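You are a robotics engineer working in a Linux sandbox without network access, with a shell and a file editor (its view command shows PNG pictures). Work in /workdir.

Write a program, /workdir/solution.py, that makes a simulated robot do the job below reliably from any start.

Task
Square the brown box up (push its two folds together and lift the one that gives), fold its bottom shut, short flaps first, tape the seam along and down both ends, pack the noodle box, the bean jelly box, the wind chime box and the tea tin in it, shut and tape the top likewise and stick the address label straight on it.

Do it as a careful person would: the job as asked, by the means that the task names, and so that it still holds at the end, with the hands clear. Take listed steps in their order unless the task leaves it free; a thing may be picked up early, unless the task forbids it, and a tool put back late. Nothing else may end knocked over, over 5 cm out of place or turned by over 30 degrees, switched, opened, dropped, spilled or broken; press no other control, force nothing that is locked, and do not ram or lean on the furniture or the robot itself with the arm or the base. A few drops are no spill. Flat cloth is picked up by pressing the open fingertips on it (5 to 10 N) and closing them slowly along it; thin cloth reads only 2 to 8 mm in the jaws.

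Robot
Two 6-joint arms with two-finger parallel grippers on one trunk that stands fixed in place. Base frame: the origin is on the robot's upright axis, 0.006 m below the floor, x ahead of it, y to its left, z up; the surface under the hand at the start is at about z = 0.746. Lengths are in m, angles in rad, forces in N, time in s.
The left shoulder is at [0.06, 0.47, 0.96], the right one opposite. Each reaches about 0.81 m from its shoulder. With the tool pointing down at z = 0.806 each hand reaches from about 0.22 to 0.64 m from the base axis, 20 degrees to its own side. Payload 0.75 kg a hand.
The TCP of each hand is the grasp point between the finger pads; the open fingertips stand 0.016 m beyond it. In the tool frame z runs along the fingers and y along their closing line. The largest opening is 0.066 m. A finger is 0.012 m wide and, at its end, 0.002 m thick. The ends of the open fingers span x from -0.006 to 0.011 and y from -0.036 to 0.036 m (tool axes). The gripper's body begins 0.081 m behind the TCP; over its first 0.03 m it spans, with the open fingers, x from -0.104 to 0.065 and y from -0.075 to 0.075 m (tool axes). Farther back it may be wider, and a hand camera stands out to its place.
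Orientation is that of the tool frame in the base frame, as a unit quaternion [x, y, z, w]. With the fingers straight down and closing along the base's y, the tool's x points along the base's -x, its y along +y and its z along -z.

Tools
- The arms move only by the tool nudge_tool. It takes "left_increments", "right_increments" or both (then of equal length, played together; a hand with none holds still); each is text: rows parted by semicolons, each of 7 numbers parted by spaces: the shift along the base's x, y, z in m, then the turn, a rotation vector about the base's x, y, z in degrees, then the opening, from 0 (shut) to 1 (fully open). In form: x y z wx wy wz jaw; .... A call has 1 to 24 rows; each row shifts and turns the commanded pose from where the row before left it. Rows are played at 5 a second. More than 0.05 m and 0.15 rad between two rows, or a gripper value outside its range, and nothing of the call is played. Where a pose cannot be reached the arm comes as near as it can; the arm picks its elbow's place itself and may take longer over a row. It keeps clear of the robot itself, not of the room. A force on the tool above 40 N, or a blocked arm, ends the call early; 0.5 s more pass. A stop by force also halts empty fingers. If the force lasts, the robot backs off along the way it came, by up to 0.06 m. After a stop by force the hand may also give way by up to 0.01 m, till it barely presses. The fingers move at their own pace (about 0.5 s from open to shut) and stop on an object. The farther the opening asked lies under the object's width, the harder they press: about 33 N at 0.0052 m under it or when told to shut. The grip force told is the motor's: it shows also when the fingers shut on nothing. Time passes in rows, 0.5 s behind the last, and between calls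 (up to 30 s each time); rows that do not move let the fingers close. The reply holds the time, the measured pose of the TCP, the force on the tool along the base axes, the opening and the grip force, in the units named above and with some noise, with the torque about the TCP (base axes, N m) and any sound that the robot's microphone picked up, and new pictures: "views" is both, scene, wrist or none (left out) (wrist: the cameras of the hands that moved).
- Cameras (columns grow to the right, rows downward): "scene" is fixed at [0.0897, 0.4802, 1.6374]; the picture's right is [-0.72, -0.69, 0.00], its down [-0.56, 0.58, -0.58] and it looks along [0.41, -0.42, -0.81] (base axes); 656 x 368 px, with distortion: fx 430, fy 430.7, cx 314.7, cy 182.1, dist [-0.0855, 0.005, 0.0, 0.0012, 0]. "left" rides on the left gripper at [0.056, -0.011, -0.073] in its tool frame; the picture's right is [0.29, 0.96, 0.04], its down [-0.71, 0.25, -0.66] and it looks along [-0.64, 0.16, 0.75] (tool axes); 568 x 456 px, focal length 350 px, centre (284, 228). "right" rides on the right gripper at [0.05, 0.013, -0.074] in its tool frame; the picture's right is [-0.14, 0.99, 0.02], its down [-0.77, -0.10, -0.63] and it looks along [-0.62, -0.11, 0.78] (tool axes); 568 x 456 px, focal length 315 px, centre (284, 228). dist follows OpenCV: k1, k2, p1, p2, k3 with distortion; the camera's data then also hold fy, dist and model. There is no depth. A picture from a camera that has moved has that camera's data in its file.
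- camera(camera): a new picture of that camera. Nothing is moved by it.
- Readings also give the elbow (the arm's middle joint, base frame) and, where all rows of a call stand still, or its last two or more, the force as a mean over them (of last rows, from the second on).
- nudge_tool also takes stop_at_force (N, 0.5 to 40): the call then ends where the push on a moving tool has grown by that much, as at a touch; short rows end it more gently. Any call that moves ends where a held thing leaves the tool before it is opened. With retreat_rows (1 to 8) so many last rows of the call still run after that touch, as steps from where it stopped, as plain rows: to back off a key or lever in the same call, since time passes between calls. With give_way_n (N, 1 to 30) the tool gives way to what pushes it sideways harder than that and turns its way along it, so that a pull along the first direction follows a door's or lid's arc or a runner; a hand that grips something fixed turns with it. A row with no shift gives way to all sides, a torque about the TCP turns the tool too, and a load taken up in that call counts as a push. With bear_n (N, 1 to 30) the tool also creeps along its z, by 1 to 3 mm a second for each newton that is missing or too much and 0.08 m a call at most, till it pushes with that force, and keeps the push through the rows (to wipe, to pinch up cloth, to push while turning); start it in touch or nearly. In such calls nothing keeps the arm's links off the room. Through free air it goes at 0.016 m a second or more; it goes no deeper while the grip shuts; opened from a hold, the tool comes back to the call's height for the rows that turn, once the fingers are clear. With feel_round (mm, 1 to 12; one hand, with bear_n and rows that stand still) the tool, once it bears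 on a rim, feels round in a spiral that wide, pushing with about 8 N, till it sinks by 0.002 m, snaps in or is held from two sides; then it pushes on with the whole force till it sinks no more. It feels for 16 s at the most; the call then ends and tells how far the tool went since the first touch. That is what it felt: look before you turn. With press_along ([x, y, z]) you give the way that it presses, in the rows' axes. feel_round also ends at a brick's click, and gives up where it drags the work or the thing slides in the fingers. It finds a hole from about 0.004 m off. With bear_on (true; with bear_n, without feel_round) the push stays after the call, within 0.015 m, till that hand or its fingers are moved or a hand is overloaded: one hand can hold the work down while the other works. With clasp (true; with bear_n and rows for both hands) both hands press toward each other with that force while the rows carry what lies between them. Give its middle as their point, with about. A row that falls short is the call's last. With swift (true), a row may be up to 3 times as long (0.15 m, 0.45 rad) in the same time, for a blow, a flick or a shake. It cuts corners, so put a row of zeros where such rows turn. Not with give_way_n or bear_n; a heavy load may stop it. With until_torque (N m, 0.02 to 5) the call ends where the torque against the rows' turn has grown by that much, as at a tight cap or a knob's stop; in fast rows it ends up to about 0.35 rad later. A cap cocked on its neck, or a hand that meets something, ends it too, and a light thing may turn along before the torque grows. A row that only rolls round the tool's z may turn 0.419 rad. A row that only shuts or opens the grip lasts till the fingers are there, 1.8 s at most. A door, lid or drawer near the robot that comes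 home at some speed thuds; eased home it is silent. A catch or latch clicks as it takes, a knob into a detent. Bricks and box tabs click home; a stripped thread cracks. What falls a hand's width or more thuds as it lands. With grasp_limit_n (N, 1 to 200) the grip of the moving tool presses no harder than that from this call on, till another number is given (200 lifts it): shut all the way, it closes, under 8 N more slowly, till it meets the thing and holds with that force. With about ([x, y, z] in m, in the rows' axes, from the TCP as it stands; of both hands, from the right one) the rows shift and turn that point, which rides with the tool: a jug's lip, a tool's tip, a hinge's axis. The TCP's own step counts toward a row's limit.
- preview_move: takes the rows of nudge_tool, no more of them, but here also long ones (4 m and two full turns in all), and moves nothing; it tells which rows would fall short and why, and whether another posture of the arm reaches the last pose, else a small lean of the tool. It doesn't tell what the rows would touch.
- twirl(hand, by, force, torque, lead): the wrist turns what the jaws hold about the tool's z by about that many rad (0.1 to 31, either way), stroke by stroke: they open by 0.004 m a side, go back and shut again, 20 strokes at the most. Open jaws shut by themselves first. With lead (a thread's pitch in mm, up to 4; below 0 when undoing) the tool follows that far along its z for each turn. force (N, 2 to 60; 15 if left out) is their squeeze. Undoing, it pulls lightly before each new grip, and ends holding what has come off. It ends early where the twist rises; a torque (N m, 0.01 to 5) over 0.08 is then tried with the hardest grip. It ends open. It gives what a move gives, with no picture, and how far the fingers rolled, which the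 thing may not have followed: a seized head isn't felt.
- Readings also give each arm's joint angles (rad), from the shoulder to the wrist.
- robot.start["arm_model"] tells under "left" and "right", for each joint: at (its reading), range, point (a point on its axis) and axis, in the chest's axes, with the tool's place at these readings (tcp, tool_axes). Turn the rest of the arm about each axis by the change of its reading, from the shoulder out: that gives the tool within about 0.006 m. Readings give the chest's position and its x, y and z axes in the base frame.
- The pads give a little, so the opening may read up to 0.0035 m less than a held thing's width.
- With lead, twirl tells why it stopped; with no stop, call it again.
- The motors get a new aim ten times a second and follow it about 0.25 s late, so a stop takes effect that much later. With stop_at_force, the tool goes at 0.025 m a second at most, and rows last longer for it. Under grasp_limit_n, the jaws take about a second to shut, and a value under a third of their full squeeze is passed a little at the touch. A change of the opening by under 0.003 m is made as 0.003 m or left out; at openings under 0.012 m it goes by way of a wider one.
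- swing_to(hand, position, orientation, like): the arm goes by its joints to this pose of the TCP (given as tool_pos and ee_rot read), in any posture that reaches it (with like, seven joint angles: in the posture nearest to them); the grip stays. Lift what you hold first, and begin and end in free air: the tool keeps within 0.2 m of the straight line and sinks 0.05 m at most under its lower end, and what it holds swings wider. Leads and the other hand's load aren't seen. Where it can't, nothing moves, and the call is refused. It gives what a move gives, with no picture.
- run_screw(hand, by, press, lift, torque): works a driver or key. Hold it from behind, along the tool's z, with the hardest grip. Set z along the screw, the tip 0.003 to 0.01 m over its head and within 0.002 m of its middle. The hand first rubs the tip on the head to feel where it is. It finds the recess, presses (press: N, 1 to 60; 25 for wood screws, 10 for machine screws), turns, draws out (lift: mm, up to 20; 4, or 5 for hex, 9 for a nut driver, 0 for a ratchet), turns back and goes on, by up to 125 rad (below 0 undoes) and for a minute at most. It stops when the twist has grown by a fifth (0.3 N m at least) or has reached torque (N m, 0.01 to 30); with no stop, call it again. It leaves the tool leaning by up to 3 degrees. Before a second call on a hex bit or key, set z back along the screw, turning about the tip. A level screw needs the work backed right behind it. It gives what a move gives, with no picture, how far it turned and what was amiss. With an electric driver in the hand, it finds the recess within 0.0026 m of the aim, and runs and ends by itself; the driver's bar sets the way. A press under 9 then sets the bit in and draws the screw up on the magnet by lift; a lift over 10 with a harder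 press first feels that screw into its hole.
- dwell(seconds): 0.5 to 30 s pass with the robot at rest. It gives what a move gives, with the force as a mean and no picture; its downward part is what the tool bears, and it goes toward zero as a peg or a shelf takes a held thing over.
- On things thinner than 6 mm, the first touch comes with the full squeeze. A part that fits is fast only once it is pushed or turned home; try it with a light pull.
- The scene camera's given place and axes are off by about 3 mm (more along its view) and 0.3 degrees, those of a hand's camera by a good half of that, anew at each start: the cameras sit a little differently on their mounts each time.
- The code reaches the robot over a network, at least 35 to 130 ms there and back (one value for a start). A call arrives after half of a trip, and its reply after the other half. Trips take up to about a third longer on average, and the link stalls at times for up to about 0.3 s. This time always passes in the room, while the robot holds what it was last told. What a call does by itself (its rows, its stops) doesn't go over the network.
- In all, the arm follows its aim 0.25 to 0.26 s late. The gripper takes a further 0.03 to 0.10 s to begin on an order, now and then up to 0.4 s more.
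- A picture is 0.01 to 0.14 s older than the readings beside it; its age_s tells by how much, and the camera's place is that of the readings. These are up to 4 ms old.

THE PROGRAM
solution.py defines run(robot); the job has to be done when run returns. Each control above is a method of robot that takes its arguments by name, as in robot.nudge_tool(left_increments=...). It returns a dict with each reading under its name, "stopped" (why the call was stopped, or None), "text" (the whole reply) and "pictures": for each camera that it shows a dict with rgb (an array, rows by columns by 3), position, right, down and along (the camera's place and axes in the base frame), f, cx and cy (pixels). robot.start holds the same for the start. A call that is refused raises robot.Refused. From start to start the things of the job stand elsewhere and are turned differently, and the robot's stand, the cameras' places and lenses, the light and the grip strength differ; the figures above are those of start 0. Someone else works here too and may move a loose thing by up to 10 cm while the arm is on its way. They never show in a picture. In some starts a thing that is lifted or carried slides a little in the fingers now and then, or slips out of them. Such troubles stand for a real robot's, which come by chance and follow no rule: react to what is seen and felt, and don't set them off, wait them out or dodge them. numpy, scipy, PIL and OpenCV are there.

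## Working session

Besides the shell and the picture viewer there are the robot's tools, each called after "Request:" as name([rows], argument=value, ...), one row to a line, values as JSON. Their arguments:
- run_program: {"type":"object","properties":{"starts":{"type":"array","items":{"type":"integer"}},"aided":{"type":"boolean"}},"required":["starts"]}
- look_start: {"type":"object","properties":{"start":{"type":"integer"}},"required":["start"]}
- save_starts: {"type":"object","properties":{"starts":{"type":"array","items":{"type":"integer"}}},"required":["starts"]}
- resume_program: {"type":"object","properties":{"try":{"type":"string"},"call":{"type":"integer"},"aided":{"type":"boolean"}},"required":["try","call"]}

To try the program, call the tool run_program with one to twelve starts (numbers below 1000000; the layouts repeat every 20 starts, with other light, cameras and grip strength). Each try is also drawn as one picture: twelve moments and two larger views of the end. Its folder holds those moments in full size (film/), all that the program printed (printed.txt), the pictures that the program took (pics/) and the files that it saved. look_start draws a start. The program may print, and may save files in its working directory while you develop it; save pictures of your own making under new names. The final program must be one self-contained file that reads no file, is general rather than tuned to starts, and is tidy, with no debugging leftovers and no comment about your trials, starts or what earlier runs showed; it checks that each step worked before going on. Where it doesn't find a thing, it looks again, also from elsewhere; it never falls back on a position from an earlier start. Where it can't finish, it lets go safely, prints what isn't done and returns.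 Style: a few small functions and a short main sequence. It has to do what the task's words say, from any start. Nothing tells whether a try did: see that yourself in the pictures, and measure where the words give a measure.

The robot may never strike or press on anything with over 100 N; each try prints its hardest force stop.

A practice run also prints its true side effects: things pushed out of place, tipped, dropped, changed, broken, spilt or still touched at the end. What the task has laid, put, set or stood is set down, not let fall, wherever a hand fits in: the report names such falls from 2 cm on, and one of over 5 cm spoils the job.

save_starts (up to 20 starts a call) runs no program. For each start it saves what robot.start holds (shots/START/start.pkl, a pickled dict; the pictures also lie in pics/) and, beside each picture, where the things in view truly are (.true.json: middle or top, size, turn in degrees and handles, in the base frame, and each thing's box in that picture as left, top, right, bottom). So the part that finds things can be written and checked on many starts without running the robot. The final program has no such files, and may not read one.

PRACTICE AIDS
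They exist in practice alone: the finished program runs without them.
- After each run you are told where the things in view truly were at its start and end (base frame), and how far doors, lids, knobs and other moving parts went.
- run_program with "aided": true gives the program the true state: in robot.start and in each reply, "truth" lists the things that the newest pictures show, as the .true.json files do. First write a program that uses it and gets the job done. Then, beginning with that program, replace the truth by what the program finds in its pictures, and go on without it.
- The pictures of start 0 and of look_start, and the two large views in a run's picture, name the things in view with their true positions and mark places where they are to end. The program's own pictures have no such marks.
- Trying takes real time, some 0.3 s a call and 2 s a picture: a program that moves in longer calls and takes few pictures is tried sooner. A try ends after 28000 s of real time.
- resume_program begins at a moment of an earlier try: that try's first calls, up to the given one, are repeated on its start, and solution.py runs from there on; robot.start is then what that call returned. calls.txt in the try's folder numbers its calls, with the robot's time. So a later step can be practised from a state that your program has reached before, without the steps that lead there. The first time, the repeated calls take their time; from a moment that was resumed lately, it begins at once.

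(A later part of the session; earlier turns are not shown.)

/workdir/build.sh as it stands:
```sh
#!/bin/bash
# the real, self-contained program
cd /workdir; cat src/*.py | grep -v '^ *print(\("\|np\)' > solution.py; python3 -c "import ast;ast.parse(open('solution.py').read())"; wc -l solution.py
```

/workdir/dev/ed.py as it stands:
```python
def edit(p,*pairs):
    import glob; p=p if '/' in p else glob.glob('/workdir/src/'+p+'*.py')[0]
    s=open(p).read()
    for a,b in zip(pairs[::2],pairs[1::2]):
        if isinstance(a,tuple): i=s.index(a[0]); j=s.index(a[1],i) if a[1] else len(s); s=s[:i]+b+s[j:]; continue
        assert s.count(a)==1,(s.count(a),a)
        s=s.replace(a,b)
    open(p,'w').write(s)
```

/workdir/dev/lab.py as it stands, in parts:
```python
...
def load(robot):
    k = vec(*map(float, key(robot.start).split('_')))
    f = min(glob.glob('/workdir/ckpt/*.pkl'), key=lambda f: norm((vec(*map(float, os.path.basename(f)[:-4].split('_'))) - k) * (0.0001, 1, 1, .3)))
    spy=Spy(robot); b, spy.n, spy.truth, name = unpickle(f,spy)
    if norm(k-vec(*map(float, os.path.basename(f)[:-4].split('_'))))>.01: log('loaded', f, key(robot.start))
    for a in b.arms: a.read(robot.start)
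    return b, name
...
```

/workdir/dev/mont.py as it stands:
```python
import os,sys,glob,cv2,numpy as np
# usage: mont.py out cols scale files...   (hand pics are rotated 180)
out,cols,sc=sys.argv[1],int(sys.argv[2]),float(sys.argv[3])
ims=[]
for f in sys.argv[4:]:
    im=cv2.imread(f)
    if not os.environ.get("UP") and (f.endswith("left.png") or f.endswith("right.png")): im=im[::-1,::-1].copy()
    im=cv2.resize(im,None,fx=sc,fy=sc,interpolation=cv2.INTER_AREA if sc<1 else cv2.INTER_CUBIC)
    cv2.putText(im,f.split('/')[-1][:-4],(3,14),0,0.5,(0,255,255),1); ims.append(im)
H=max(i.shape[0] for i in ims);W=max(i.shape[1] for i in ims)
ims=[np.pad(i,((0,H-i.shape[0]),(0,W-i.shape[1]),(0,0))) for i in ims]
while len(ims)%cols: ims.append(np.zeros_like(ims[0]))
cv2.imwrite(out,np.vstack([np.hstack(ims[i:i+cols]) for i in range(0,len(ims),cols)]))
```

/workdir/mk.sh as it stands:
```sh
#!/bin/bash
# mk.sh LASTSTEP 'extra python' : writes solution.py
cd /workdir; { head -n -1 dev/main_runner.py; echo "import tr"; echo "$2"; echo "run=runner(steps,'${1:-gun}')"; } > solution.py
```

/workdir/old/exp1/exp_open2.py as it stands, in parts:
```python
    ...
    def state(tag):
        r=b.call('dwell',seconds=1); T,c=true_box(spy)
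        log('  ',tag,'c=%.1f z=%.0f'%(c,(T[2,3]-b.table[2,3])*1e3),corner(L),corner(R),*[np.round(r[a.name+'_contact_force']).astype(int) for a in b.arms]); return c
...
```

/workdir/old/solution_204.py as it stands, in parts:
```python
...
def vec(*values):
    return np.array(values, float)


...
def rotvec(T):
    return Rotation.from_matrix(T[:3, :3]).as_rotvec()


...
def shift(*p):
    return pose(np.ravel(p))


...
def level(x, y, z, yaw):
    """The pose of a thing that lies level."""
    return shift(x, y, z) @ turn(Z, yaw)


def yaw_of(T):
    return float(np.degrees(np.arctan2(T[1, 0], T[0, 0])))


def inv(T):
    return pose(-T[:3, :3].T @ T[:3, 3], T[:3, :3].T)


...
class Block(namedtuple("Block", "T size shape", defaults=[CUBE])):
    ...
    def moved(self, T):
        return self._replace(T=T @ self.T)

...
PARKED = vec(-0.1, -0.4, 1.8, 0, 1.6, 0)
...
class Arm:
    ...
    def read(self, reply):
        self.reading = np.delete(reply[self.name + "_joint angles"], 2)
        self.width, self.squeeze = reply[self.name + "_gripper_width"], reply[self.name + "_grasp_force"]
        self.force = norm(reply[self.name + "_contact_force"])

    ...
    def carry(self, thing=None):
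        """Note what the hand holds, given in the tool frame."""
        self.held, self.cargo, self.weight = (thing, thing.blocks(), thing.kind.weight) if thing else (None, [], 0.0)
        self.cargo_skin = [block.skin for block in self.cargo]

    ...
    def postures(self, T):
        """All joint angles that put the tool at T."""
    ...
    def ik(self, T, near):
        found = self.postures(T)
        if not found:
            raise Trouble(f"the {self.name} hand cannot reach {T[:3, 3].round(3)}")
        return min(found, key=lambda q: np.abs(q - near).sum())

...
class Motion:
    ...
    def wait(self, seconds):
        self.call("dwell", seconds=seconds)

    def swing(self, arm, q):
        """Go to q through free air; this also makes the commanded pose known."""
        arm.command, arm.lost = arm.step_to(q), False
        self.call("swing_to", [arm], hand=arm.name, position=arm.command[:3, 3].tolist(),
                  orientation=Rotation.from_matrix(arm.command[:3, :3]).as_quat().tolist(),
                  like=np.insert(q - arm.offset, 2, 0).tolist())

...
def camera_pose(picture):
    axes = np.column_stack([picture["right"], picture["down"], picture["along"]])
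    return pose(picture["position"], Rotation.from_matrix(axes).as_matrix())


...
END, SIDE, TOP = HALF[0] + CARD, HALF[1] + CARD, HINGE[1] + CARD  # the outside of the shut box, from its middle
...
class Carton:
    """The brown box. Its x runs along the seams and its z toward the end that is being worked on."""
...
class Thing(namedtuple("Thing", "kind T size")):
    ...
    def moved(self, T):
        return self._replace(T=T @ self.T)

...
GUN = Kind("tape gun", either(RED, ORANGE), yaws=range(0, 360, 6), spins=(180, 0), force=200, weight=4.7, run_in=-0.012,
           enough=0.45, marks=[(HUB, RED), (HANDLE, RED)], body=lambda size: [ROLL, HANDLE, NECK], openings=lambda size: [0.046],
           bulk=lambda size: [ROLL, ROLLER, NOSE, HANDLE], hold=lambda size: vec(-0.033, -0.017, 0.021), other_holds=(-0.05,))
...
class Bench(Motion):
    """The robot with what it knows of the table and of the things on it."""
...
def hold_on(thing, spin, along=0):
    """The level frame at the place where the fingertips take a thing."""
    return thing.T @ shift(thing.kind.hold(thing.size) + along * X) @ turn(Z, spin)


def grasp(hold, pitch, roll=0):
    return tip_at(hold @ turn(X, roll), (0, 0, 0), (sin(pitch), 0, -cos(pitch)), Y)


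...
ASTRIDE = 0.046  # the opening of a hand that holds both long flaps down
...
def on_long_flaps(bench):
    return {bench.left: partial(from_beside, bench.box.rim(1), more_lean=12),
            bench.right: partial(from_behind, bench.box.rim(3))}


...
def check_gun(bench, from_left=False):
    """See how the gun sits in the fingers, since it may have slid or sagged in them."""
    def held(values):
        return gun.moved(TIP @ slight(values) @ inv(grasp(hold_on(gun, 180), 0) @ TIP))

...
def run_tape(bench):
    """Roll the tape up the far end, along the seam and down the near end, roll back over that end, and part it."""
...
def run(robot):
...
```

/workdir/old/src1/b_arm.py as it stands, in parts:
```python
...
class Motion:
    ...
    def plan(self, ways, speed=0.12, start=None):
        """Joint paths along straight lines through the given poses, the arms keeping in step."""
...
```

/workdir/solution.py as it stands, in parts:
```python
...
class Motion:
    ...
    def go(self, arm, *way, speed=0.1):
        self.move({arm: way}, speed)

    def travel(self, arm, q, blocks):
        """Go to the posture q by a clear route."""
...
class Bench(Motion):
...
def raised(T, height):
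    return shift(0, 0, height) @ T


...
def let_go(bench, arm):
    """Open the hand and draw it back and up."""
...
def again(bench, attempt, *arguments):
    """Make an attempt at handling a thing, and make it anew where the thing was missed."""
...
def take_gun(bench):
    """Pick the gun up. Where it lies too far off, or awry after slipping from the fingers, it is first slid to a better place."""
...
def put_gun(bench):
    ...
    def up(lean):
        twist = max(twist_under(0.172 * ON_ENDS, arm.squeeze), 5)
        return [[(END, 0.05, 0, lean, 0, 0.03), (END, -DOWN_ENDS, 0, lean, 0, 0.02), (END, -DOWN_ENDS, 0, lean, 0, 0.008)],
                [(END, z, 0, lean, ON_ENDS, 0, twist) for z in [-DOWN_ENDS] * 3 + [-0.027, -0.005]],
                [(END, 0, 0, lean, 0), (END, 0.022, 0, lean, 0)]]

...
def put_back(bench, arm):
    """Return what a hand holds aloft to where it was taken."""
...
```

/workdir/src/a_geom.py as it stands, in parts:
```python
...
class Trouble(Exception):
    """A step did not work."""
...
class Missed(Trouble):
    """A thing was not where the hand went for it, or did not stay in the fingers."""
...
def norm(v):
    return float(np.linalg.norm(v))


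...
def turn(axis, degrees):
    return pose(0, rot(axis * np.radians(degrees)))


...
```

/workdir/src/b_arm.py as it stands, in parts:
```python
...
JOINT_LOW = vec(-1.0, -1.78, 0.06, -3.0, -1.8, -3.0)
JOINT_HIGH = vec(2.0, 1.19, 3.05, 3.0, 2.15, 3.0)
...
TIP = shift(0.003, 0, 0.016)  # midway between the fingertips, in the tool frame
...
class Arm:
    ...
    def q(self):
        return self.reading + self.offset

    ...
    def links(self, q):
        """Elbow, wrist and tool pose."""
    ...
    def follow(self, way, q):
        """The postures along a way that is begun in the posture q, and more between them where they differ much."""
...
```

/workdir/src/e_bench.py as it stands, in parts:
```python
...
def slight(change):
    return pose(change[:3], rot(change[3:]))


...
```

```bash
cd /workdir && sed -n 1,27p src/e_bench.py && sed -n 43,60p src/e_bench.py && sed -n 336,366p src/g_box.py && grep -n "class View" -A 22 src/c_view.py && sed -n 60,90p dev/tr.py && grep "start10\b\|start310\|start410\|start110" ckpt/index.txt | tail -5; ls tmp/dry | grep "^10_" | tr '\n' ' '
```

```text
# ---------------------------------------------------------------- looking

CEILING = 0.085  # nothing loose stands higher on the table; the hands travel above it
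DEPTH = 0.47  # of the part of the table that is worked on
SWING = 0.165  # the radius that the box needs to be turned round
SPOTS = {"left": [(0.3, 0.17), (0.43, 0.0), (0.35, 0.3), (0.58, 0.3), (0.42, 0.48), (0.25, 0.44)],
         "right": [(0.3, -0.17), (0.43, -0.06), (0.33, -0.33), (0.52, -0.42), (0.25, -0.44)]}


def slight(change):
    return pose(change[:3], rot(change[3:]))


class Bench(Motion):
    """The robot with what it knows of the table and of the things on it."""

    def __init__(self, robot):
        super().__init__(robot)
        self.table = shift(0.3, 0, 0.746)  # a pose on its front edge, with x inward
        self.clutter = np.zeros((1, 3))  # places where the table was not seen to be bare
        self.box, self.things = None, {}
        self.doubted = BASE  # where a thing last did not look right from close by
        self.gun_place = None  # where the tape gun was taken from, till it is put back
        self.gun_home = BASE  # its own place, in the frame of where it lies
        self.scene_camera = Block(camera_pose(robot.start["pictures"]["scene"]), vec(0.12, 0.06, 0.06))
        self.scene_error, self.greys = BASE, {}

    @cached_property
    def work_spot(self):
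        """The place nearest to the robot where the box can be turned round on the table."""
        def drawback(spot):
            return norm(spot - wanted) - 4 * clearance(vec(*spot, self.table[2, 3])[None], self.things[LABEL].blocks(), SWING)

        wanted = vec(max(np.interp(self.table[0, 3], (0.285, 0.365), (0.42, 0.47)), self.table[0, 3] + 0.105), -0.025)
        return min((wanted + (x, y) for x in np.arange(0, 0.04, 0.01) for y in np.arange(-0.06, 0.06, 0.01)), key=drawback)

    def clutter_near(self, thing, gap):
        """How many of the places that were not seen bare lie so near to a thing."""
        return np.sum(np.min([block.gaps(self.clutter + 0.03 * Z) for block in thing.blocks()], axis=0) < gap)

    def headroom(self, T):
        """How far a hand at T has to rise to be above all that is around it, with what it holds."""
        near = [block for block in self.carton() if block.gaps(T[None, :3, 3]) < 0.15]
        return max(max(block.corners[:, 2].max() for block in near + [self.top(CEILING)]) + 0.07 - T[2, 3], 0.04)

def on_long_flaps(bench):
    return {bench.left: partial(from_beside, bench.box.rim(1), more_lean=12),
            bench.right: partial(from_behind, bench.box.rim(3))}


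def fold_long_flaps(bench):
    """Fold both long flaps together, and leave the left hand astride the seam."""
    hands = on_long_flaps(bench)
    advance = prepare(bench, hands, [(0, 0.012)] + by_turns(90), opening=[ASTRIDE])
    advance(by_turns(90))
    hold_seam(bench)


def hold_seam(bench):
    """Let the left hand, which has come to stand astride the seam, take over both long flaps."""
    hold_down(bench, on_long_flaps(bench)[bench.left](bench.left, 90, 1e-6, opening=ASTRIDE))
    bench.box.corner, bench.box.upper[:] = 91, 90
    bench.go(bench.right, raised(bench.right.aim @ shift(0, 0, -0.04), 0.02))
    bench.find_box(corner=2, flaps=3)


def hold_down(bench, T):
    """Bear on the shut flaps with the left hand, which should meet them at T."""
    arm = bench.left
    bench.go(arm, arm.pressing(T, -13 * Z), speed=0.04)
    arm.busy = True
    print("hold", (inv(bench.box.T) @ arm.at @ TIP - inv(bench.box.T) @ T @ TIP)[:3, 3])
    if abs((arm.at @ TIP - T @ TIP)[2, 3]) > 0.009:
        raise Trouble("the flaps do not lie level")


22:class View:
23-    """A picture with its camera and with the arms' readings at that moment."""
24-
25-    def __init__(self, picture, arms, arm=None):
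26-        self.raw = np.asarray(picture["rgb"])
27-        self.f = vec(picture["f"], picture.get("fy", picture["f"]))
28-        self.c = vec(picture["cx"], picture["cy"]) - 0.5
29-        self.dist = np.array(picture.get("dist", np.zeros(5)), float)
30-        self.told, self.arm = camera_pose(picture), arm
31-        self.states = {other: (other.reading, other.width, other.cargo) for other in arms}
32-        self.white = np.ones(3)
33-        self.correct(BASE)
34-
35-    def correct(self, scene_error):
36-        """Put the camera where it truly is."""
37-        if self.arm:
38-            reading = self.states[self.arm][0]
39-            self.T = self.arm.fk(reading + self.arm.offset) @ inv(self.arm.fk(reading)) @ self.told @ self.arm.mount_error
40-        else:
41-            self.T = self.told @ scene_error
42-
43-    def project(self, points):
44-        v = (points - self.T[:3, 3]) @ self.T[:3, :3]
def runner(steps,last=None):
    @guard
    def run(robot):
        if robot.start['clock']<.01:
            spy=Spy(robot); spy.truth={t['name']:t for t in robot.start.get('truth',[])}; b=Bench(spy); todo=list(steps)
        else:
            b,name=load(robot); name=dict(pushed='lay',long='shut1',see='bottom',flip='turn2').get(name,name)
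            if name in('shut1','shut2'):
                name='bottom' if name=='shut1' else 'top'; first=[lab.tape_seam]
                persist(b,partial(logged,lambda b:(first.pop() if first else steps[name])(b))); save(b,name)
                if name==last: return
            todo=list(steps)[list(steps).index(name)+1:]
        for name in todo:
            persist(b,partial(logged,steps[name])) if PERSIST else steps[name](b)
            save(b,name)
            if name=='gun': withdraw(b)
            if name==last: break
    return run
@wrapm(Bench,'reach')
def _(old,b,arm,plan):
    if plan.cost>float(os.environ.get('MIN',.7)) or VERBOSE and plan.cost and plan.way and len(plan.way)>1: log(f'  plan {arm.name} {plan.cost:.2f}',short(plan.choice),why(b,arm,plan))
    return old(b,arm,plan)
VERBOSE=False
def why(b,arm,plan):
    if plan.q is None or not plan.way or plan.cost<.3: return ''
    Q=list(itertools.accumulate(plan.way[1:], lambda near, T: arm.ik(T, near), initial=plan.q)); k=int(np.argmax([arm.strain(q) for q in Q]))
    G=[clearance(arm.hand_points(T,plan.opening),b.room()+[k for k in b.loose() if min(k.gaps(np.array([apply(W,TIP[:3,3]) for W in plan.way])))>0]) for T in plan.way]
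    C=[clearance(apply(T,(lambda p:p[p[:,2]<-.03])(hand_skin(round(plan.opening,3)))),b.carton()) for T in plan.way]
    return f"(card {min(C)*1e3:.0f}@{np.argmin(C)} strain {arm.strain(Q[k]):.2f}@{k}/{len(Q)} d={norm(arm.links(Q[k])[1]-arm.shoulder):.3f} q={Q[k].round(1)}; gap {min(G)*1e3:.0f}@{np.argmin(G)})"
@wrapm(Bench,'refine')
def _(old,b,thing,views,*a):
shut2 139_start10 552 1054.5_1.2558_1.1565_7.1560
top 139_start10 629 1215.2_1.3893_1.1897_6.4770
label 139_start10 681 1306.0_1.4760_1.2291_6.8080
pushed 145_start10 116 213.8_1.3810_1.1087_7.0900
square 145_start10 141 271.3_1.4613_1.1403_6.5350
10_bottom.pkl 10_chime.pkl 10_flip.pkl 10_gun.pkl 10_jelly.pkl 10_label.pkl 10_lay.pkl 10_long.pkl 10_noodles.pkl 10_see.pkl 10_short.pkl 10_side.pkl 10_spread.pkl 10_square.pkl 10_stand.pkl 10_swivel.pkl 10_tin.pkl 10_top.pkl 10_turn.pkl 10_turn2.pkl 10_upright.pkl 
```

```bash
cd /workdir && cat > dev/x610.py <<'E'
import sys,pickle,json,glob,time
src=open(sys.argv[1] if len(sys.argv)>1 else '/workdir/old/solution_204.py').read(); exec(src)
from types import SimpleNamespace
np.set_printoptions(precision=3,suppress=True,linewidth=150)
st=pickle.load(open('shots/610/start.pkl','rb'))
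def pic(n,name='right',run='204_start610'):
    d=json.load(open(f'runs/{run}/pics/{n}_{name}.json')); d['rgb']=cv2.imread(f'runs/{run}/pics/{n}_{name}.png')[...,::-1]; return d
class Fake:
    class Refused(Exception): pass
    def __init__(s,start): s.start=start; s.state=dict(start); s.log=[]
    def out(s,what):
        for a in s.b.arms:
            s.state[a.name+'_joint angles']=np.insert(a.wanted,2,0); s.state[a.name+'_gripper_width']=a.opening or .018; s.state[a.name+'_grasp_force']=30
        s.log.append((what,s.b.right.wanted.copy()))
        return dict(s.state,text='',stopped=None)
    def swing_to(s,**k): return s.out('swing')
    def nudge_tool(s,**k): return s.out('nudge')
    def dwell(s,seconds): return s.out('dwell')
    def camera(s,camera): return dict(pictures={camera:pic(259)})
def bench():
    f=Fake(st); b=f.b=Bench(f); b.table=shift(.27,0,.75)
    b.box=Carton(level(.440,-.036,.75+TOP+.075,-33),91,(90,)*4,(0,)*4); b.box.T[2,3]=.932-TOP
    r=b.right
    T=camera_pose(pic(249))@inv(r.camera)
    b.things[GUN]=b.gun_place=Thing(GUN,level(0,0,.75,yaw_of(T)),GUN.size)
    g=grasp(hold_on(b.things[GUN],180),0); b.things[GUN]=b.gun_place=b.things[GUN].moved(shift(*(T-g)[:2,3],0))
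    b.swing(r,vec(0.307,-0.102,1.614,-1.434,-0.584,2.925)); r.opening=0; b.wait(1)
    TL=on_long_flaps(b)[b.left](b.left,90,1e-6,opening=ASTRIDE); b.swing(b.left,b.left.ik(TL,PARKED)); b.left.busy=True; b.left.opening=ASTRIDE
    r.carry(b.things[GUN].moved(inv(grasp(hold_on(b.things[GUN],180),0))))
    return b
if __name__=='__main__':
    b=bench()
    of=fit
    def fit(*a,**k):
        r=of(*a,**k); print('fit',r.values,r.share); return r
    check_gun(b)
    orr=Bench.reach
    def reach(s,arm,plan): print('plan',plan.cost,plan.choice,plan.q); orr(s,arm,plan); print('reached'); sys.exit()
    Bench.reach=reach
    run_tape(b)
E
time python3 dev/x610.py 2>&1 | tail -12
last=$(for r in 201_start502 202_start519 204_start609 204_start600; do python3 - $r <<'E'
import sys,glob,json
for f in sorted(glob.glob(f'/workdir/runs/{sys.argv[1]}/pics/*_right.json')):
    d=json.load(open(f))
    if d['position'][2]>1.27 and abs(d['along'][2])<.5: print(f[:-4]+'png'); break
E
done); UP=1 python3 dev/mont.py tmp/g.png 5 0.5 runs/204_start610/pics/259_right.png $last
```

```text
fit [ 0.002 -0.001 -0.001  0.014 -0.182 -0.   ] 0.6592592592592592
fit [ 0.002 -0.001 -0.001  0.016 -0.186 -0.001] 0.7279411764705882
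fit [ 0.002 -0.002 -0.001  0.017 -0.19  -0.003] 0.7426470588235294
plan 1.6800848270820792 {'opening': 0, 'far': -3, 'near': 78} [ 0.341  0.365  1.271 -1.803 -0.636  1.773]
reached
real	0m1.018s
user	0m1.456s
sys	0m0.032s
```

View /workdir/tmp/g.png

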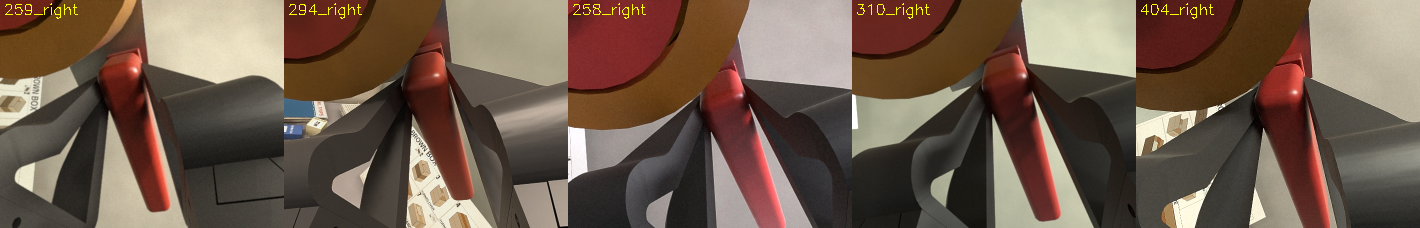

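```bash
cd /workdir && cat > dev/x610b.py <<'E'
__name__='x'
exec(open('/workdir/dev/x610.py').read())
class Done(Exception): pass
def plan_of(b):
    def reach(s,arm,plan): raise Done(plan)
    old=Bench.reach; Bench.reach=reach
    try: run_tape(b)
    except Done as d: return d.args[0]
    finally: Bench.reach=old
def parts(arm,q):
    stretch = norm(arm.links(q)[1] - arm.shoulder) + 0.009 * arm.weight
    to_stop = np.minimum(q - arm.offset - JOINT_LOW, JOINT_HIGH - q + arm.offset).min()
    return vec((stretch - 0.5) / 0.075, (0.45 - abs(q[4] - arm.offset[4])) / 0.25, (0.3 - to_stop) / 0.27,-q[1]/.7)
def hold(b,sag,dx=.002):
    g=b.things[GUN]; b.right.carry(g.moved(TIP@slight(vec(dx,0,-.001,0,sag,0))@inv(grasp(hold_on(g,180),0)@TIP)))
def show(b,tag):
    p=plan_of(b)
    if p.q is None: print(tag,'inf'); return p
    P=np.array([parts(b.right,q) for q in b.right.follow(p.way,p.q)])
    print(tag,'cost %.2f'%p.cost,p.choice['far'],p.choice['near'],'max',P.max(0),'at',P.argmax(0),len(P)); return p
if len(sys.argv)<3:
  for sag in (0,-.1,-.19,-.3):
    b=bench(); hold(b,sag); p=show(b,f'sag {sag}')
    if sag==-.19: print(np.array(b.right.follow(p.way,p.q)).round(2).T)
  for o in (-.06,.06):
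    b=bench(); hold(b,-.19); b.right.offset[4]=o; show(b,f'off5 {o}')
  for dx,dy,dyaw in ((.02,0,0),(-.02,0,0),(0,.02,0),(0,-.02,0),(0,0,3),(0,0,-3)):
    b=bench(); hold(b,-.19); b.box.T=shift(dx,dy,0)@b.box.T@turn(Z,dyaw); show(b,f'box {dx,dy,dyaw}')
E
python3 dev/x610b.py 2>&1 | tail -32; grep -n "ASLANT\b" src/*.py | head; grep -n "def turn_aslant" -A 3 src/g_box.py; grep -n "def slide_box" -A 13 src/g_box.py; grep -n "def on_work_spot" -A 3 src/g_box.py
```

```text
sag 0 cost 0.14 -3 78 max [ 0.551  0.115 -0.498 -0.194] at [ 0 27 26 27] 28
sag -0.1 cost 0.31 -3 78 max [ 0.693  0.746 -0.352 -0.164] at [ 0 15 28 16] 30
sag -0.19 cost 1.70 -3 78 max [ 0.845  1.338 -0.238 -0.149] at [ 0 15 29 16] 31
[[ 0.34  0.36  0.38  0.42  0.42  0.42  0.42  0.42  0.4   0.4   0.45  0.46  0.46  0.65  0.76  0.89  0.97  1.05  1.13  1.34  1.42  1.6   1.62  1.58
   1.58  1.58  1.58  1.58  1.58  1.64  1.44]
 [ 0.37  0.42  0.4   0.39  0.39  0.39  0.36  0.34  0.33  0.32  0.27  0.26  0.29  0.18  0.13  0.11  0.1   0.11  0.12  0.19  0.24  0.5   0.58  0.56
   0.56  0.58  0.62  0.62  0.55  0.58  0.16]
 [ 1.27  1.52  1.56  1.58  1.58  1.58  1.54  1.5   1.49  1.44  1.5   1.53  1.54  1.71  1.76  1.79  1.81  1.81  1.8   1.76  1.73  1.67  1.68  1.71
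   1.71  1.71  1.72  1.72  1.71  1.65  1.51]
 [-1.81 -1.37 -1.33 -1.31 -1.31 -1.31 -1.4  -1.5  -1.53 -1.64 -1.6  -1.57 -1.56 -1.36 -1.14 -0.53  0.26  0.76  1.    1.23  1.21  1.08  1.03  1.01
   1.01  0.99  0.97  0.97  1.01  1.06  1.74]
 [-0.64 -0.61 -0.6  -0.59 -0.59 -0.59 -0.58 -0.57 -0.56 -0.56 -0.53 -0.52 -0.51 -0.34 -0.22 -0.12 -0.12 -0.17 -0.25 -0.48 -0.6  -0.91 -0.96 -0.95
  -0.95 -0.97 -0.99 -0.99 -0.95 -0.95 -0.5 ]
 [ 1.78  1.25  1.22  1.33  1.33  1.33  1.45  1.56  1.46  1.58  1.46  1.43  1.38  1.2   0.95  0.3  -0.52 -1.06 -1.33 -1.7  -1.85 -2.18 -2.09 -2.09
  -2.09 -2.06 -2.02 -2.02 -2.1  -2.13 -2.21]]
sag -0.3 cost 2.13 -3 78 max [ 1.057  1.434 -0.122 -0.15 ] at [ 0 15 29 16] 32
off5 -0.06 cost 2.78 -3 78 max [ 0.845  1.578 -0.238 -0.149] at [ 0 15 29 16] 31
off5 0.06 cost 0.95 -3 78 max [ 0.845  1.098 -0.238 -0.149] at [ 0 15 29 16] 31
box (0.02, 0, 0) cost 1.83 -3 78 max [ 1.07   1.371 -0.402 -0.2  ] at [ 0 15 28 16] 31
box (-0.02, 0, 0) cost 1.80 -3 78 max [ 0.624  1.364 -0.075 -0.101] at [ 0 15 28 15] 30
box (0, 0.02, 0) cost 2.17 -3 78 max [ 0.929  1.453 -0.248 -0.225] at [ 0 15 29 16] 31
box (0, -0.02, 0) cost 1.50 -3 78 max [ 0.77   1.282 -0.227 -0.076] at [ 0 16 29 16] 31
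box (0, 0, 3) cost 1.49 -3 78 max [ 1.021  1.279 -0.224 -0.129] at [ 0 15 28 16] 31
box (0, 0, -3) cost 2.01 -3 78 max [ 0.672  1.417 -0.26  -0.163] at [ 0 16 29 16] 31
src/d_things.py:10:ASLANT = -37  # the yaw at which the right hand can go all along the seam
src/f_hands.py:151:    return Carton(level(*bench.work_spot, bench.table[2, 3] + TOP, ASLANT), 90, (-36, -50) * 2, (90,) * 4)
src/g_box.py:235:    take_by_flaps(bench, {bench.left: 3}, on_work_spot(bench, ASLANT), 0, lean=(40, 45, 50, 35, 55), along=(-0.03, -0.05, 0))
234:def turn_aslant(bench):
235-    take_by_flaps(bench, {bench.left: 3}, on_work_spot(bench, ASLANT), 0, lean=(40, 45, 50, 35, 55), along=(-0.03, -0.05, 0))
236-
237-
216:def slide_box(bench, last):
217-    """Move the shut box on the table, with the open fingers astride two opposite corners."""
218-    def on_corner(arm, box, gap, up, opening, lean, back):
219-        corner = box.T @ level(arm.sign * END, -arm.sign * SIDE, TOP - 0.026 + up, 45 + 90 * arm.sign)
220-        return tip_at(corner @ shift(0.027 - gap, 0, 0) @ turn(X, -arm.sign * back), (0, 0, 0), (sin(lean), 0, -cos(lean)), Y)
221-
222-    first = bench.box
223-    caged = [(box, 0, 0) for box in under_way(bench, last, 0)]
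224-    stages = [(first, 0.02, 0.07), (first, 0.014, 0), *caged, (last, 0.014, 0), (last, 0.02, 0.07)]
225-    prepare(bench, dict.fromkeys(bench.arms, on_corner), stages, opening=[OPEN], lean=(25, 35), back=(0, 12, 24))(stages)
226-    bench.box = last
227-    bench.find_box()
228-
229-
156:def on_work_spot(bench, yaw):
157-    return bench.box.at(level(*bench.work_spot, 0, yaw)).resting(bench.table[2, 3])
158-
159-
```

Request:
save_starts(starts=[400,401,402,403,404,405,406,407,408,409,410,411,412,413,414,415,436,437,438,439])

```text
shots/400: start.pkl, pics/000_scene.true.json, pics/000_right.true.json, pics/000_left.true.json
shots/401: start.pkl, pics/000_scene.true.json, pics/000_right.true.json, pics/000_left.true.json
shots/402: start.pkl, pics/000_scene.true.json, pics/000_right.true.json, pics/000_left.true.json
shots/403: start.pkl, pics/000_scene.true.json, pics/000_right.true.json, pics/000_left.true.json
shots/404: start.pkl, pics/000_scene.true.json, pics/000_right.true.json, pics/000_left.true.json
shots/405: start.pkl, pics/000_scene.true.json, pics/000_right.true.json, pics/000_left.true.json
shots/406: start.pkl, pics/000_scene.true.json, pics/000_right.true.json, pics/000_left.true.json
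shots/407: start.pkl, pics/000_scene.true.json, pics/000_right.true.json, pics/000_left.true.json
shots/408: start.pkl, pics/000_scene.true.json, pics/000_right.true.json, pics/000_left.true.json
shots/409: start.pkl, pics/000_scene.true.json, pics/000_right.true.json, pics/000_left.true.json
shots/410: start.pkl, pics/000_scene.true.json, pics/000_right.true.json, pics/000_left.true.json
shots/411: start.pkl, pics/000_scene.true.json, pics/000_right.true.json, pics/000_left.true.json
shots/412: start.pkl, pics/000_scene.true.json, pics/000_right.true.json, pics/000_left.true.json
shots/413: start.pkl, pics/000_scene.true.json, pics/000_right.true.json, pics/000_left.true.json
shots/414: start.pkl, pics/000_scene.true.json, pics/000_right.true.json, pics/000_left.true.json
shots/415: start.pkl, pics/000_scene.true.json, pics/000_right.true.json, pics/000_left.true.json
shots/436: start.pkl, pics/000_scene.true.json, pics/000_right.true.json, pics/000_left.true.json
shots/437: start.pkl, pics/000_scene.true.json, pics/000_right.true.json, pics/000_left.true.json
shots/438: start.pkl, pics/000_scene.true.json, pics/000_right.true.json, pics/000_left.true.json
shots/439: start.pkl, pics/000_scene.true.json, pics/000_right.true.json, pics/000_left.true.json
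```

Request:
save_starts(starts=[501,502,503,505,507,508,511,512,514,517,519,600,604,606,608,609])

```text
shots/501: start.pkl, pics/000_scene.true.json, pics/000_right.true.json, pics/000_left.true.json
shots/502: start.pkl, pics/000_scene.true.json, pics/000_right.true.json, pics/000_left.true.json
shots/503: start.pkl, pics/000_scene.true.json, pics/000_right.true.json, pics/000_left.true.json
shots/505: start.pkl, pics/000_scene.true.json, pics/000_right.true.json, pics/000_left.true.json
shots/507: start.pkl, pics/000_scene.true.json, pics/000_right.true.json, pics/000_left.true.json
shots/508: start.pkl, pics/000_scene.true.json, pics/000_right.true.json, pics/000_left.true.json
shots/511: start.pkl, pics/000_scene.true.json, pics/000_right.true.json, pics/000_left.true.json
shots/512: start.pkl, pics/000_scene.true.json, pics/000_right.true.json, pics/000_left.true.json
shots/514: start.pkl, pics/000_scene.true.json, pics/000_right.true.json, pics/000_left.true.json
shots/517: start.pkl, pics/000_scene.true.json, pics/000_right.true.json, pics/000_left.true.json
shots/519: start.pkl, pics/000_scene.true.json, pics/000_right.true.json, pics/000_left.true.json
shots/600: start.pkl, pics/000_scene.true.json, pics/000_right.true.json, pics/000_left.true.json
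shots/604: start.pkl, pics/000_scene.true.json, pics/000_right.true.json, pics/000_left.true.json
shots/606: start.pkl, pics/000_scene.true.json, pics/000_right.true.json, pics/000_left.true.json
shots/608: start.pkl, pics/000_scene.true.json, pics/000_right.true.json, pics/000_left.true.json
shots/609: start.pkl, pics/000_scene.true.json, pics/000_right.true.json, pics/000_left.true.json
```

```bash
cd /workdir && cat > dev/sags.py <<'E'
import sys,pickle,json,glob,os
exec(open('/workdir/old/solution_204.py').read())
from multiprocessing import Pool
def one(run):
    n=int(run.split('start')[1])
    if not os.path.exists(f'shots/{n}/start.pkl'): return ''
    st=pickle.load(open(f'shots/{n}/start.pkl','rb'))
    class Fake:
        class Refused(Exception): pass
        start=st
        def dwell(s,seconds): return dict(s.state,text='',stopped=None)
        def camera(s,camera): return dict(pictures={camera:s.pic})
    f=Fake(); b=Bench(f); r=b.right; b.things[GUN]=Thing(GUN,level(0,0,.75,0),GUN.size); out=f'{n}'; k=0
    for fn in sorted(glob.glob(run+'/pics/*_right.json'),key=lambda x:int(x.split('/')[-1].split('_')[0])):
        d=json.load(open(fn)); T=camera_pose(d)@inv(r.camera)
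        first=d['position'][2]>1.2 and abs(T[2,2])<.3
        if first: k=3; out+=' | q5 %5.2f'%min(r.postures(T),key=lambda q:q[3])[5]
        if k:
            k-=1; d['rgb']=cv2.imread(fn[:-4]+'png')[...,::-1]; f.pic=d; f.state=dict(st); f.state['right_joint angles']=np.insert(r.postures(T)[0],2,0); f.state['right_gripper_width']=.018
            r.carry(b.things[GUN].moved(inv(grasp(hold_on(b.things[GUN],180),0)))); h0=r.held.T
            try: check_gun(b); out+=' %5.2f'%rotvec(r.held.T@inv(h0))[1]
            except Trouble: out+='   ?  '
    return out
with Pool(4) as p: print('\n'.join(filter(None,p.map(one,sorted(sum((glob.glob(f'runs/{k}_start*') for k in (193,194,195,197,201,202,204)),[]))))))
E
OMP_NUM_THREADS=1 python3 dev/sags.py 2>&1 | tail -42; cat dev/swingup.py | head -30
```

```text
402
404
405
407
414
401
408
409
410
411
413
400 | q5 -2.79  0.01  0.01 -0.01 | q5 -2.76  0.01  0.00  0.00
403 | q5  2.68 -0.00 -0.00 -0.00 | q5  2.70  0.05  0.04  0.03
406 | q5  2.71  0.01  0.02 -0.00 | q5  2.72  0.02  0.01  0.01
412 | q5  2.51 -0.07 -0.12 -0.07 | q5  2.49  0.02 -0.02 -0.05 | q5  2.49 -0.01 -0.04 -0.05
415 | q5  2.88 -0.11 -0.03 -0.08 | q5  2.87 -0.12 -0.08 -0.08
436 | q5 -2.40  0.01  0.07  0.01 | q5 -2.40  0.00  0.01  0.01
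437 | q5  2.67 -0.04  0.01  0.01 | q5  2.69 -0.02  0.02 -0.02
438 | q5  2.77 -0.08  0.04 -0.06 | q5  2.72 -0.03 -0.04 -0.04
439 | q5  2.82  0.02  0.02  0.00 | q5  2.82  0.02  0.02  0.02
502 | q5 -2.39 -0.03 -0.03 -0.04 | q5 -2.42 -0.04 -0.02 -0.00
505 | q5  2.30 -0.01 -0.00 -0.02 | q5  2.32 -0.02  0.00 -0.04
507 | q5 -2.76 -0.01 -0.01 -0.08 | q5 -2.61 -0.00 -0.01 -0.01
512 | q5  2.51  0.06  0.04  0.08 | q5  2.50 -0.08 -0.00  0.01
514 | q5  2.44  0.02  0.01  0.00 | q5  2.44 -0.08 -0.07 -0.06
501 | q5  2.82 -0.34 -0.24 -0.22 | q5  2.80 -0.02 -0.06 -0.05
503 | q5  2.68 -0.02 -0.03 -0.03 | q5  2.68 -0.00 -0.01 -0.01
508 | q5  2.79 -0.00 -0.04 -0.01 | q5  2.81 -0.09 -0.09 -0.12
511 | q5  2.80 -0.01  0.00 -0.00 | q5  2.80 -0.00  0.00  0.01
517 | q5  2.69  0.02  0.02 -0.04 | q5  2.69  0.03  0.00  0.00
519 | q5  2.84 -0.03 -0.02 -0.07 | q5  2.84 -0.02 -0.04 -0.04
600 | q5 -2.83 -0.02 -0.01 -0.04 | q5 -2.71 -0.08 -0.10 -0.08
604 | q5  2.72 -0.05 -0.06 -0.07 | q5  2.72  0.01 -0.05  0.01
606 | q5  2.71  0.00  0.01 -0.00 | q5  2.72 -0.01 -0.01 -0.01
608 | q5  2.78  0.03  0.04  0.05 | q5  2.79 -0.02  0.05  0.03
609 | q5  2.75 -0.13 -0.14 -0.13 | q5  2.73 -0.12 -0.12 -0.10
610 | q5  2.93 -0.18
import sys; sys.path.insert(0,'/workdir/dev')
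from lab import *
import glob
seen={}
for d in sorted(glob.glob('/workdir/runs/1[5-8]*'))[::-1]:
    s=int(d.split('start')[1])%20; H=sorted(glob.glob(d+'/fit_*_hold.pkl'))
    if s in seen or not H or not os.path.exists(d+'/scan.pkl'): continue
    if 'recycling crate' in unpickle(d+'/scan.pkl')[2]: seen[s]=d,H[0]
for s in sorted(seen):
    d,h=seen[s]
    v,b,truth=unpickle(d+'/scan.pkl')
    t=truth['recycling crate']; crate=Block(level(*t['centre'],t['yaw']),np.array(t['size']))
    r,views,blocks,b=unpickle(h)
    a=b.right; g=b.things[GUN]; plan=way_to_lift(b,g); q=a.follow(plan.way,plan.q)[-1]
    held=g.moved(inv(plan.way[1])); out=[]
    for pan in (0.3-q[0],0.5,0.7,0.9):
        W=[q,vec(q[0]+pan,-0.1,1.6,-1.4,1.6,q[5]),vec(0.3,-0.1,1.6,-1.4,-0.6,q[5])]; res=[]
        Q=np.vstack([np.linspace(*W[:2],25),np.linspace(*W[1:],10)])
        for sag in (0,-25):
            P0=skins(held.moved(TIP@turn(Y,sag)@inv(TIP)).blocks())
            P=[apply(a.fk(k),P0) for k in Q]
            res.append([min(clearance(p,B,.2) for p in P) for B in ([crate],b.carton()+b.loose(GUN)+b.left.blocks(b.left.q)+b.room())])
        out.append('%3.0f/%3.0f o%3.0f'%(res[0][0]*1e3,res[1][0]*1e3,min(res[0][1],res[1][1])*1e3))
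    P=apply(plan.way[-1],skins(held.blocks())); out.append('end %.0f lane %.0f'%(1e3*clearance(P,[crate],.2),1e3*min(clearance(apply(T,skins(held.blocks())),[crate],.2) for T in densely(plan.way[1:]))))
    print(s,'yaw %3.0f q0 %.2f'%(yaw_of(g.T),q[0]),' | '.join(out))
```

```bash
cd /workdir && diff -rq src old/src_204; python3 - <<'E'
import sys
sys.path.insert(0,'/workdir/dev')
from ed import edit
edit('h','''    """See how the gun sits in the fingers, since it may have slid or sagged in them."""''',
'''    """See how the gun sits in the fingers, since it may have slid in them, and tell how far it has sagged."""''')
edit('h','''        raise Missed("the tape gun does not sit well in the fingers")
    arm.carry(held(result.values * (1, 0, 1, 0, 1, 0)))
''','''        raise (Trouble if holds_aloft(bench, arm) else Missed)("the tape gun does not sit well in the fingers")
    arm.carry(held(result.values * (1, 0, 1, 0, 1, 0)))
    return -result.values[4]
''')
edit('h','''    """Pick the gun up. Where it lies too far off, or awry after slipping from the fingers, it is first slid to a better place."""''',
'''    """Pick the gun up and tell how far it sags. Where it lies too far off, or awry after a slip, it is first slid to a better place."""''')
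edit('h','''        bench.travel(arm, posture, [])
    check_gun(bench)
''','''        bench.travel(arm, posture, [])
    return check_gun(bench)
''')
edit('h','''def hold_beside_seam(bench):''','''def take_gun_squarely(bench):
    """A gun that has sagged in the fingers is laid down and taken anew, since the wrist could hardly lead it along the seam."""
    for most in (0.14, 0.17, np.inf):
        if take_gun(bench) < most:
            return
        put_gun(bench)


def hold_beside_seam(bench):''')
edit('h','''    again(bench, take_gun)
''','''    again(bench, take_gun_squarely)
''')
edit('f','''def release(bench, arm, T, opening):''','''def holds_aloft(bench, arm):
    return bool(arm.held) and arm.width > 0.01 and (arm.at @ arm.held.T)[2, 3] > bench.table[2, 3] + 0.012


def release(bench, arm, T, opening):''')
edit('j','''    if not arm.held or arm.width < 0.01 or (arm.at @ arm.held.T)[2, 3] < bench.table[2, 3] + 0.012:
        return
    bench.go(arm, raised(arm.aim, 0.04), speed=0.05)
''','''    with suppress(Trouble):
        bench.go(arm, raised(arm.aim, 0.04), speed=0.05)
''')
edit('j','''def withdraw(bench):''','''def empty_hand(bench, arm):
    """Set down what a hand holds and let go; tell whether that worked. The fingers never open on a thing in the air."""
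    for _ in range(3):
        if holds_aloft(bench, arm):
            with suppress(Trouble):
                put_back(bench, arm)
    if not holds_aloft(bench, arm):
        let_go(bench, arm)
    return not arm.held


def withdraw(bench):''')
edit('j','''    for arm in bench.arms[::-1]:
        put_back(bench, arm)
        let_go(bench, arm)
''','''    if not all([empty_hand(bench, arm) for arm in bench.arms[::-1]]):
        raise Trouble("a hand cannot set down what it holds")
''')
E
./build.sh && cp solution.py old/solution_205.py && rm -rf old/src_205 && cp -r src old/src_205 && diff solution.py old/solution_204.py | grep -c '^[<>]'
grep -n "carry(" src/*.py; grep -n "class Trouble" -A 16 src/a_geom.py
./mk.sh bottom '
ONCE=[1]
def mode(b): return round(b.robot.start["right_joint angles"][0],3)
MODES={round(pickle.load(open(f"/workdir/shots/{n}/start.pkl","rb"))["pictures"]["scene"]["f"],1):n for n in (610,606,608)}
def me(b): return MODES[round(b.robot.start["pictures"]["scene"]["f"],1)]
@wrapm(lab,"take_gun")
def _(old,b):
    s=old(b); log("SAG",me(b),round(s,3),b.right.squeeze,b.right.offset.round(3),b.right.goal.round(2))
    return 0.2 if me(b)==606 and ONCE and ONCE.pop() else s
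@wrapm(lab,"run_tape")
def _(old,b):
    if me(b)==608 and ONCE and ONCE.pop(): raise Trouble("forced")
    old(b)
'; cat solution.py | head -8; python3 -c "
import solution; print(solution.MODES)"; grep -n "class Spy" -A 14 dev/lab.py
```

```text
2383 solution.py
44
src/b_arm.py:52:        self.carry()
src/b_arm.py:69:    def carry(self, thing=None):
src/f_hands.py:67:    arm.carry(seen.moved(inv(grasp(hold_on(seen, squarely, along), pitch))))
src/f_hands.py:83:    arm.carry()
src/f_hands.py:88:    arm.carry()
src/h_tape.py:36:    arm.carry(held(result.values * (1, 0, 1, 0, 1, 0)))
19:class Trouble(Exception):
20-    """A step did not work."""
21-
22-
23-class OutOfReach(Trouble):
24-    """An arm fell short of a pose."""
25-
26-
27-class Blocked(Trouble):
28-    """An arm was stopped on its way."""
29-
30-
31-class Missed(Trouble):
32-    """A thing was not where the hand went for it, or did not stay in the fingers."""
33-
34-
35-# ---------------------------------------------------------------- geometry
import sys; sys.path.insert(0,'/workdir/dev')
from tr import *
steps=dict(zip('survey lay square stand short turn bottom fetch swivel side upright turn2 spread noodles jelly chime tin top fetch2 label gun'.split(),sum(JOB.values(),[])))
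import tr

ONCE=[1]
def mode(b): return round(b.robot.start["right_joint angles"][0],3)
MODES={round(pickle.load(open(f"/workdir/shots/{n}/start.pkl","rb"))["pictures"]["scene"]["f"],1):n for n in (610,606,608)}
{479.7: 610, 415.5: 606, 405.6: 608}
12:class Spy:
13-    """Counts calls and logs anything unusual in replies."""
14-    def __init__(s, robot, n=0): s._r = robot; s.n = n; s.start = robot.start; s.Refused = robot.Refused; s.truth = {}
15-    def __getattr__(s, name):
16-        def call(**kw):
17-            s.n += 1
18-            r = getattr(s._r, name)(**kw)
19-            extra = [l for l in r['text'].split('\n') if not l.startswith(STD+('stops so far',)) and l != 'taken']
20-            if 'left_torque' in r: print(s.n,r['clock'],*[v for a in('left','right') for k in('_joint angles','_contact_force','_torque') for v in r[a+k]],file=open('readings.txt','a'))
21-            if extra: log('  #', s.n, *extra)
22-            if r['pictures'] and 'truth' in r: s.fresh = {t['name']: t for t in r['truth']}; s.truth.update(s.fresh)
23-            return r
24-        return call
25-def box_state(spy, cams=('scene',)):
26-    T = {}
```

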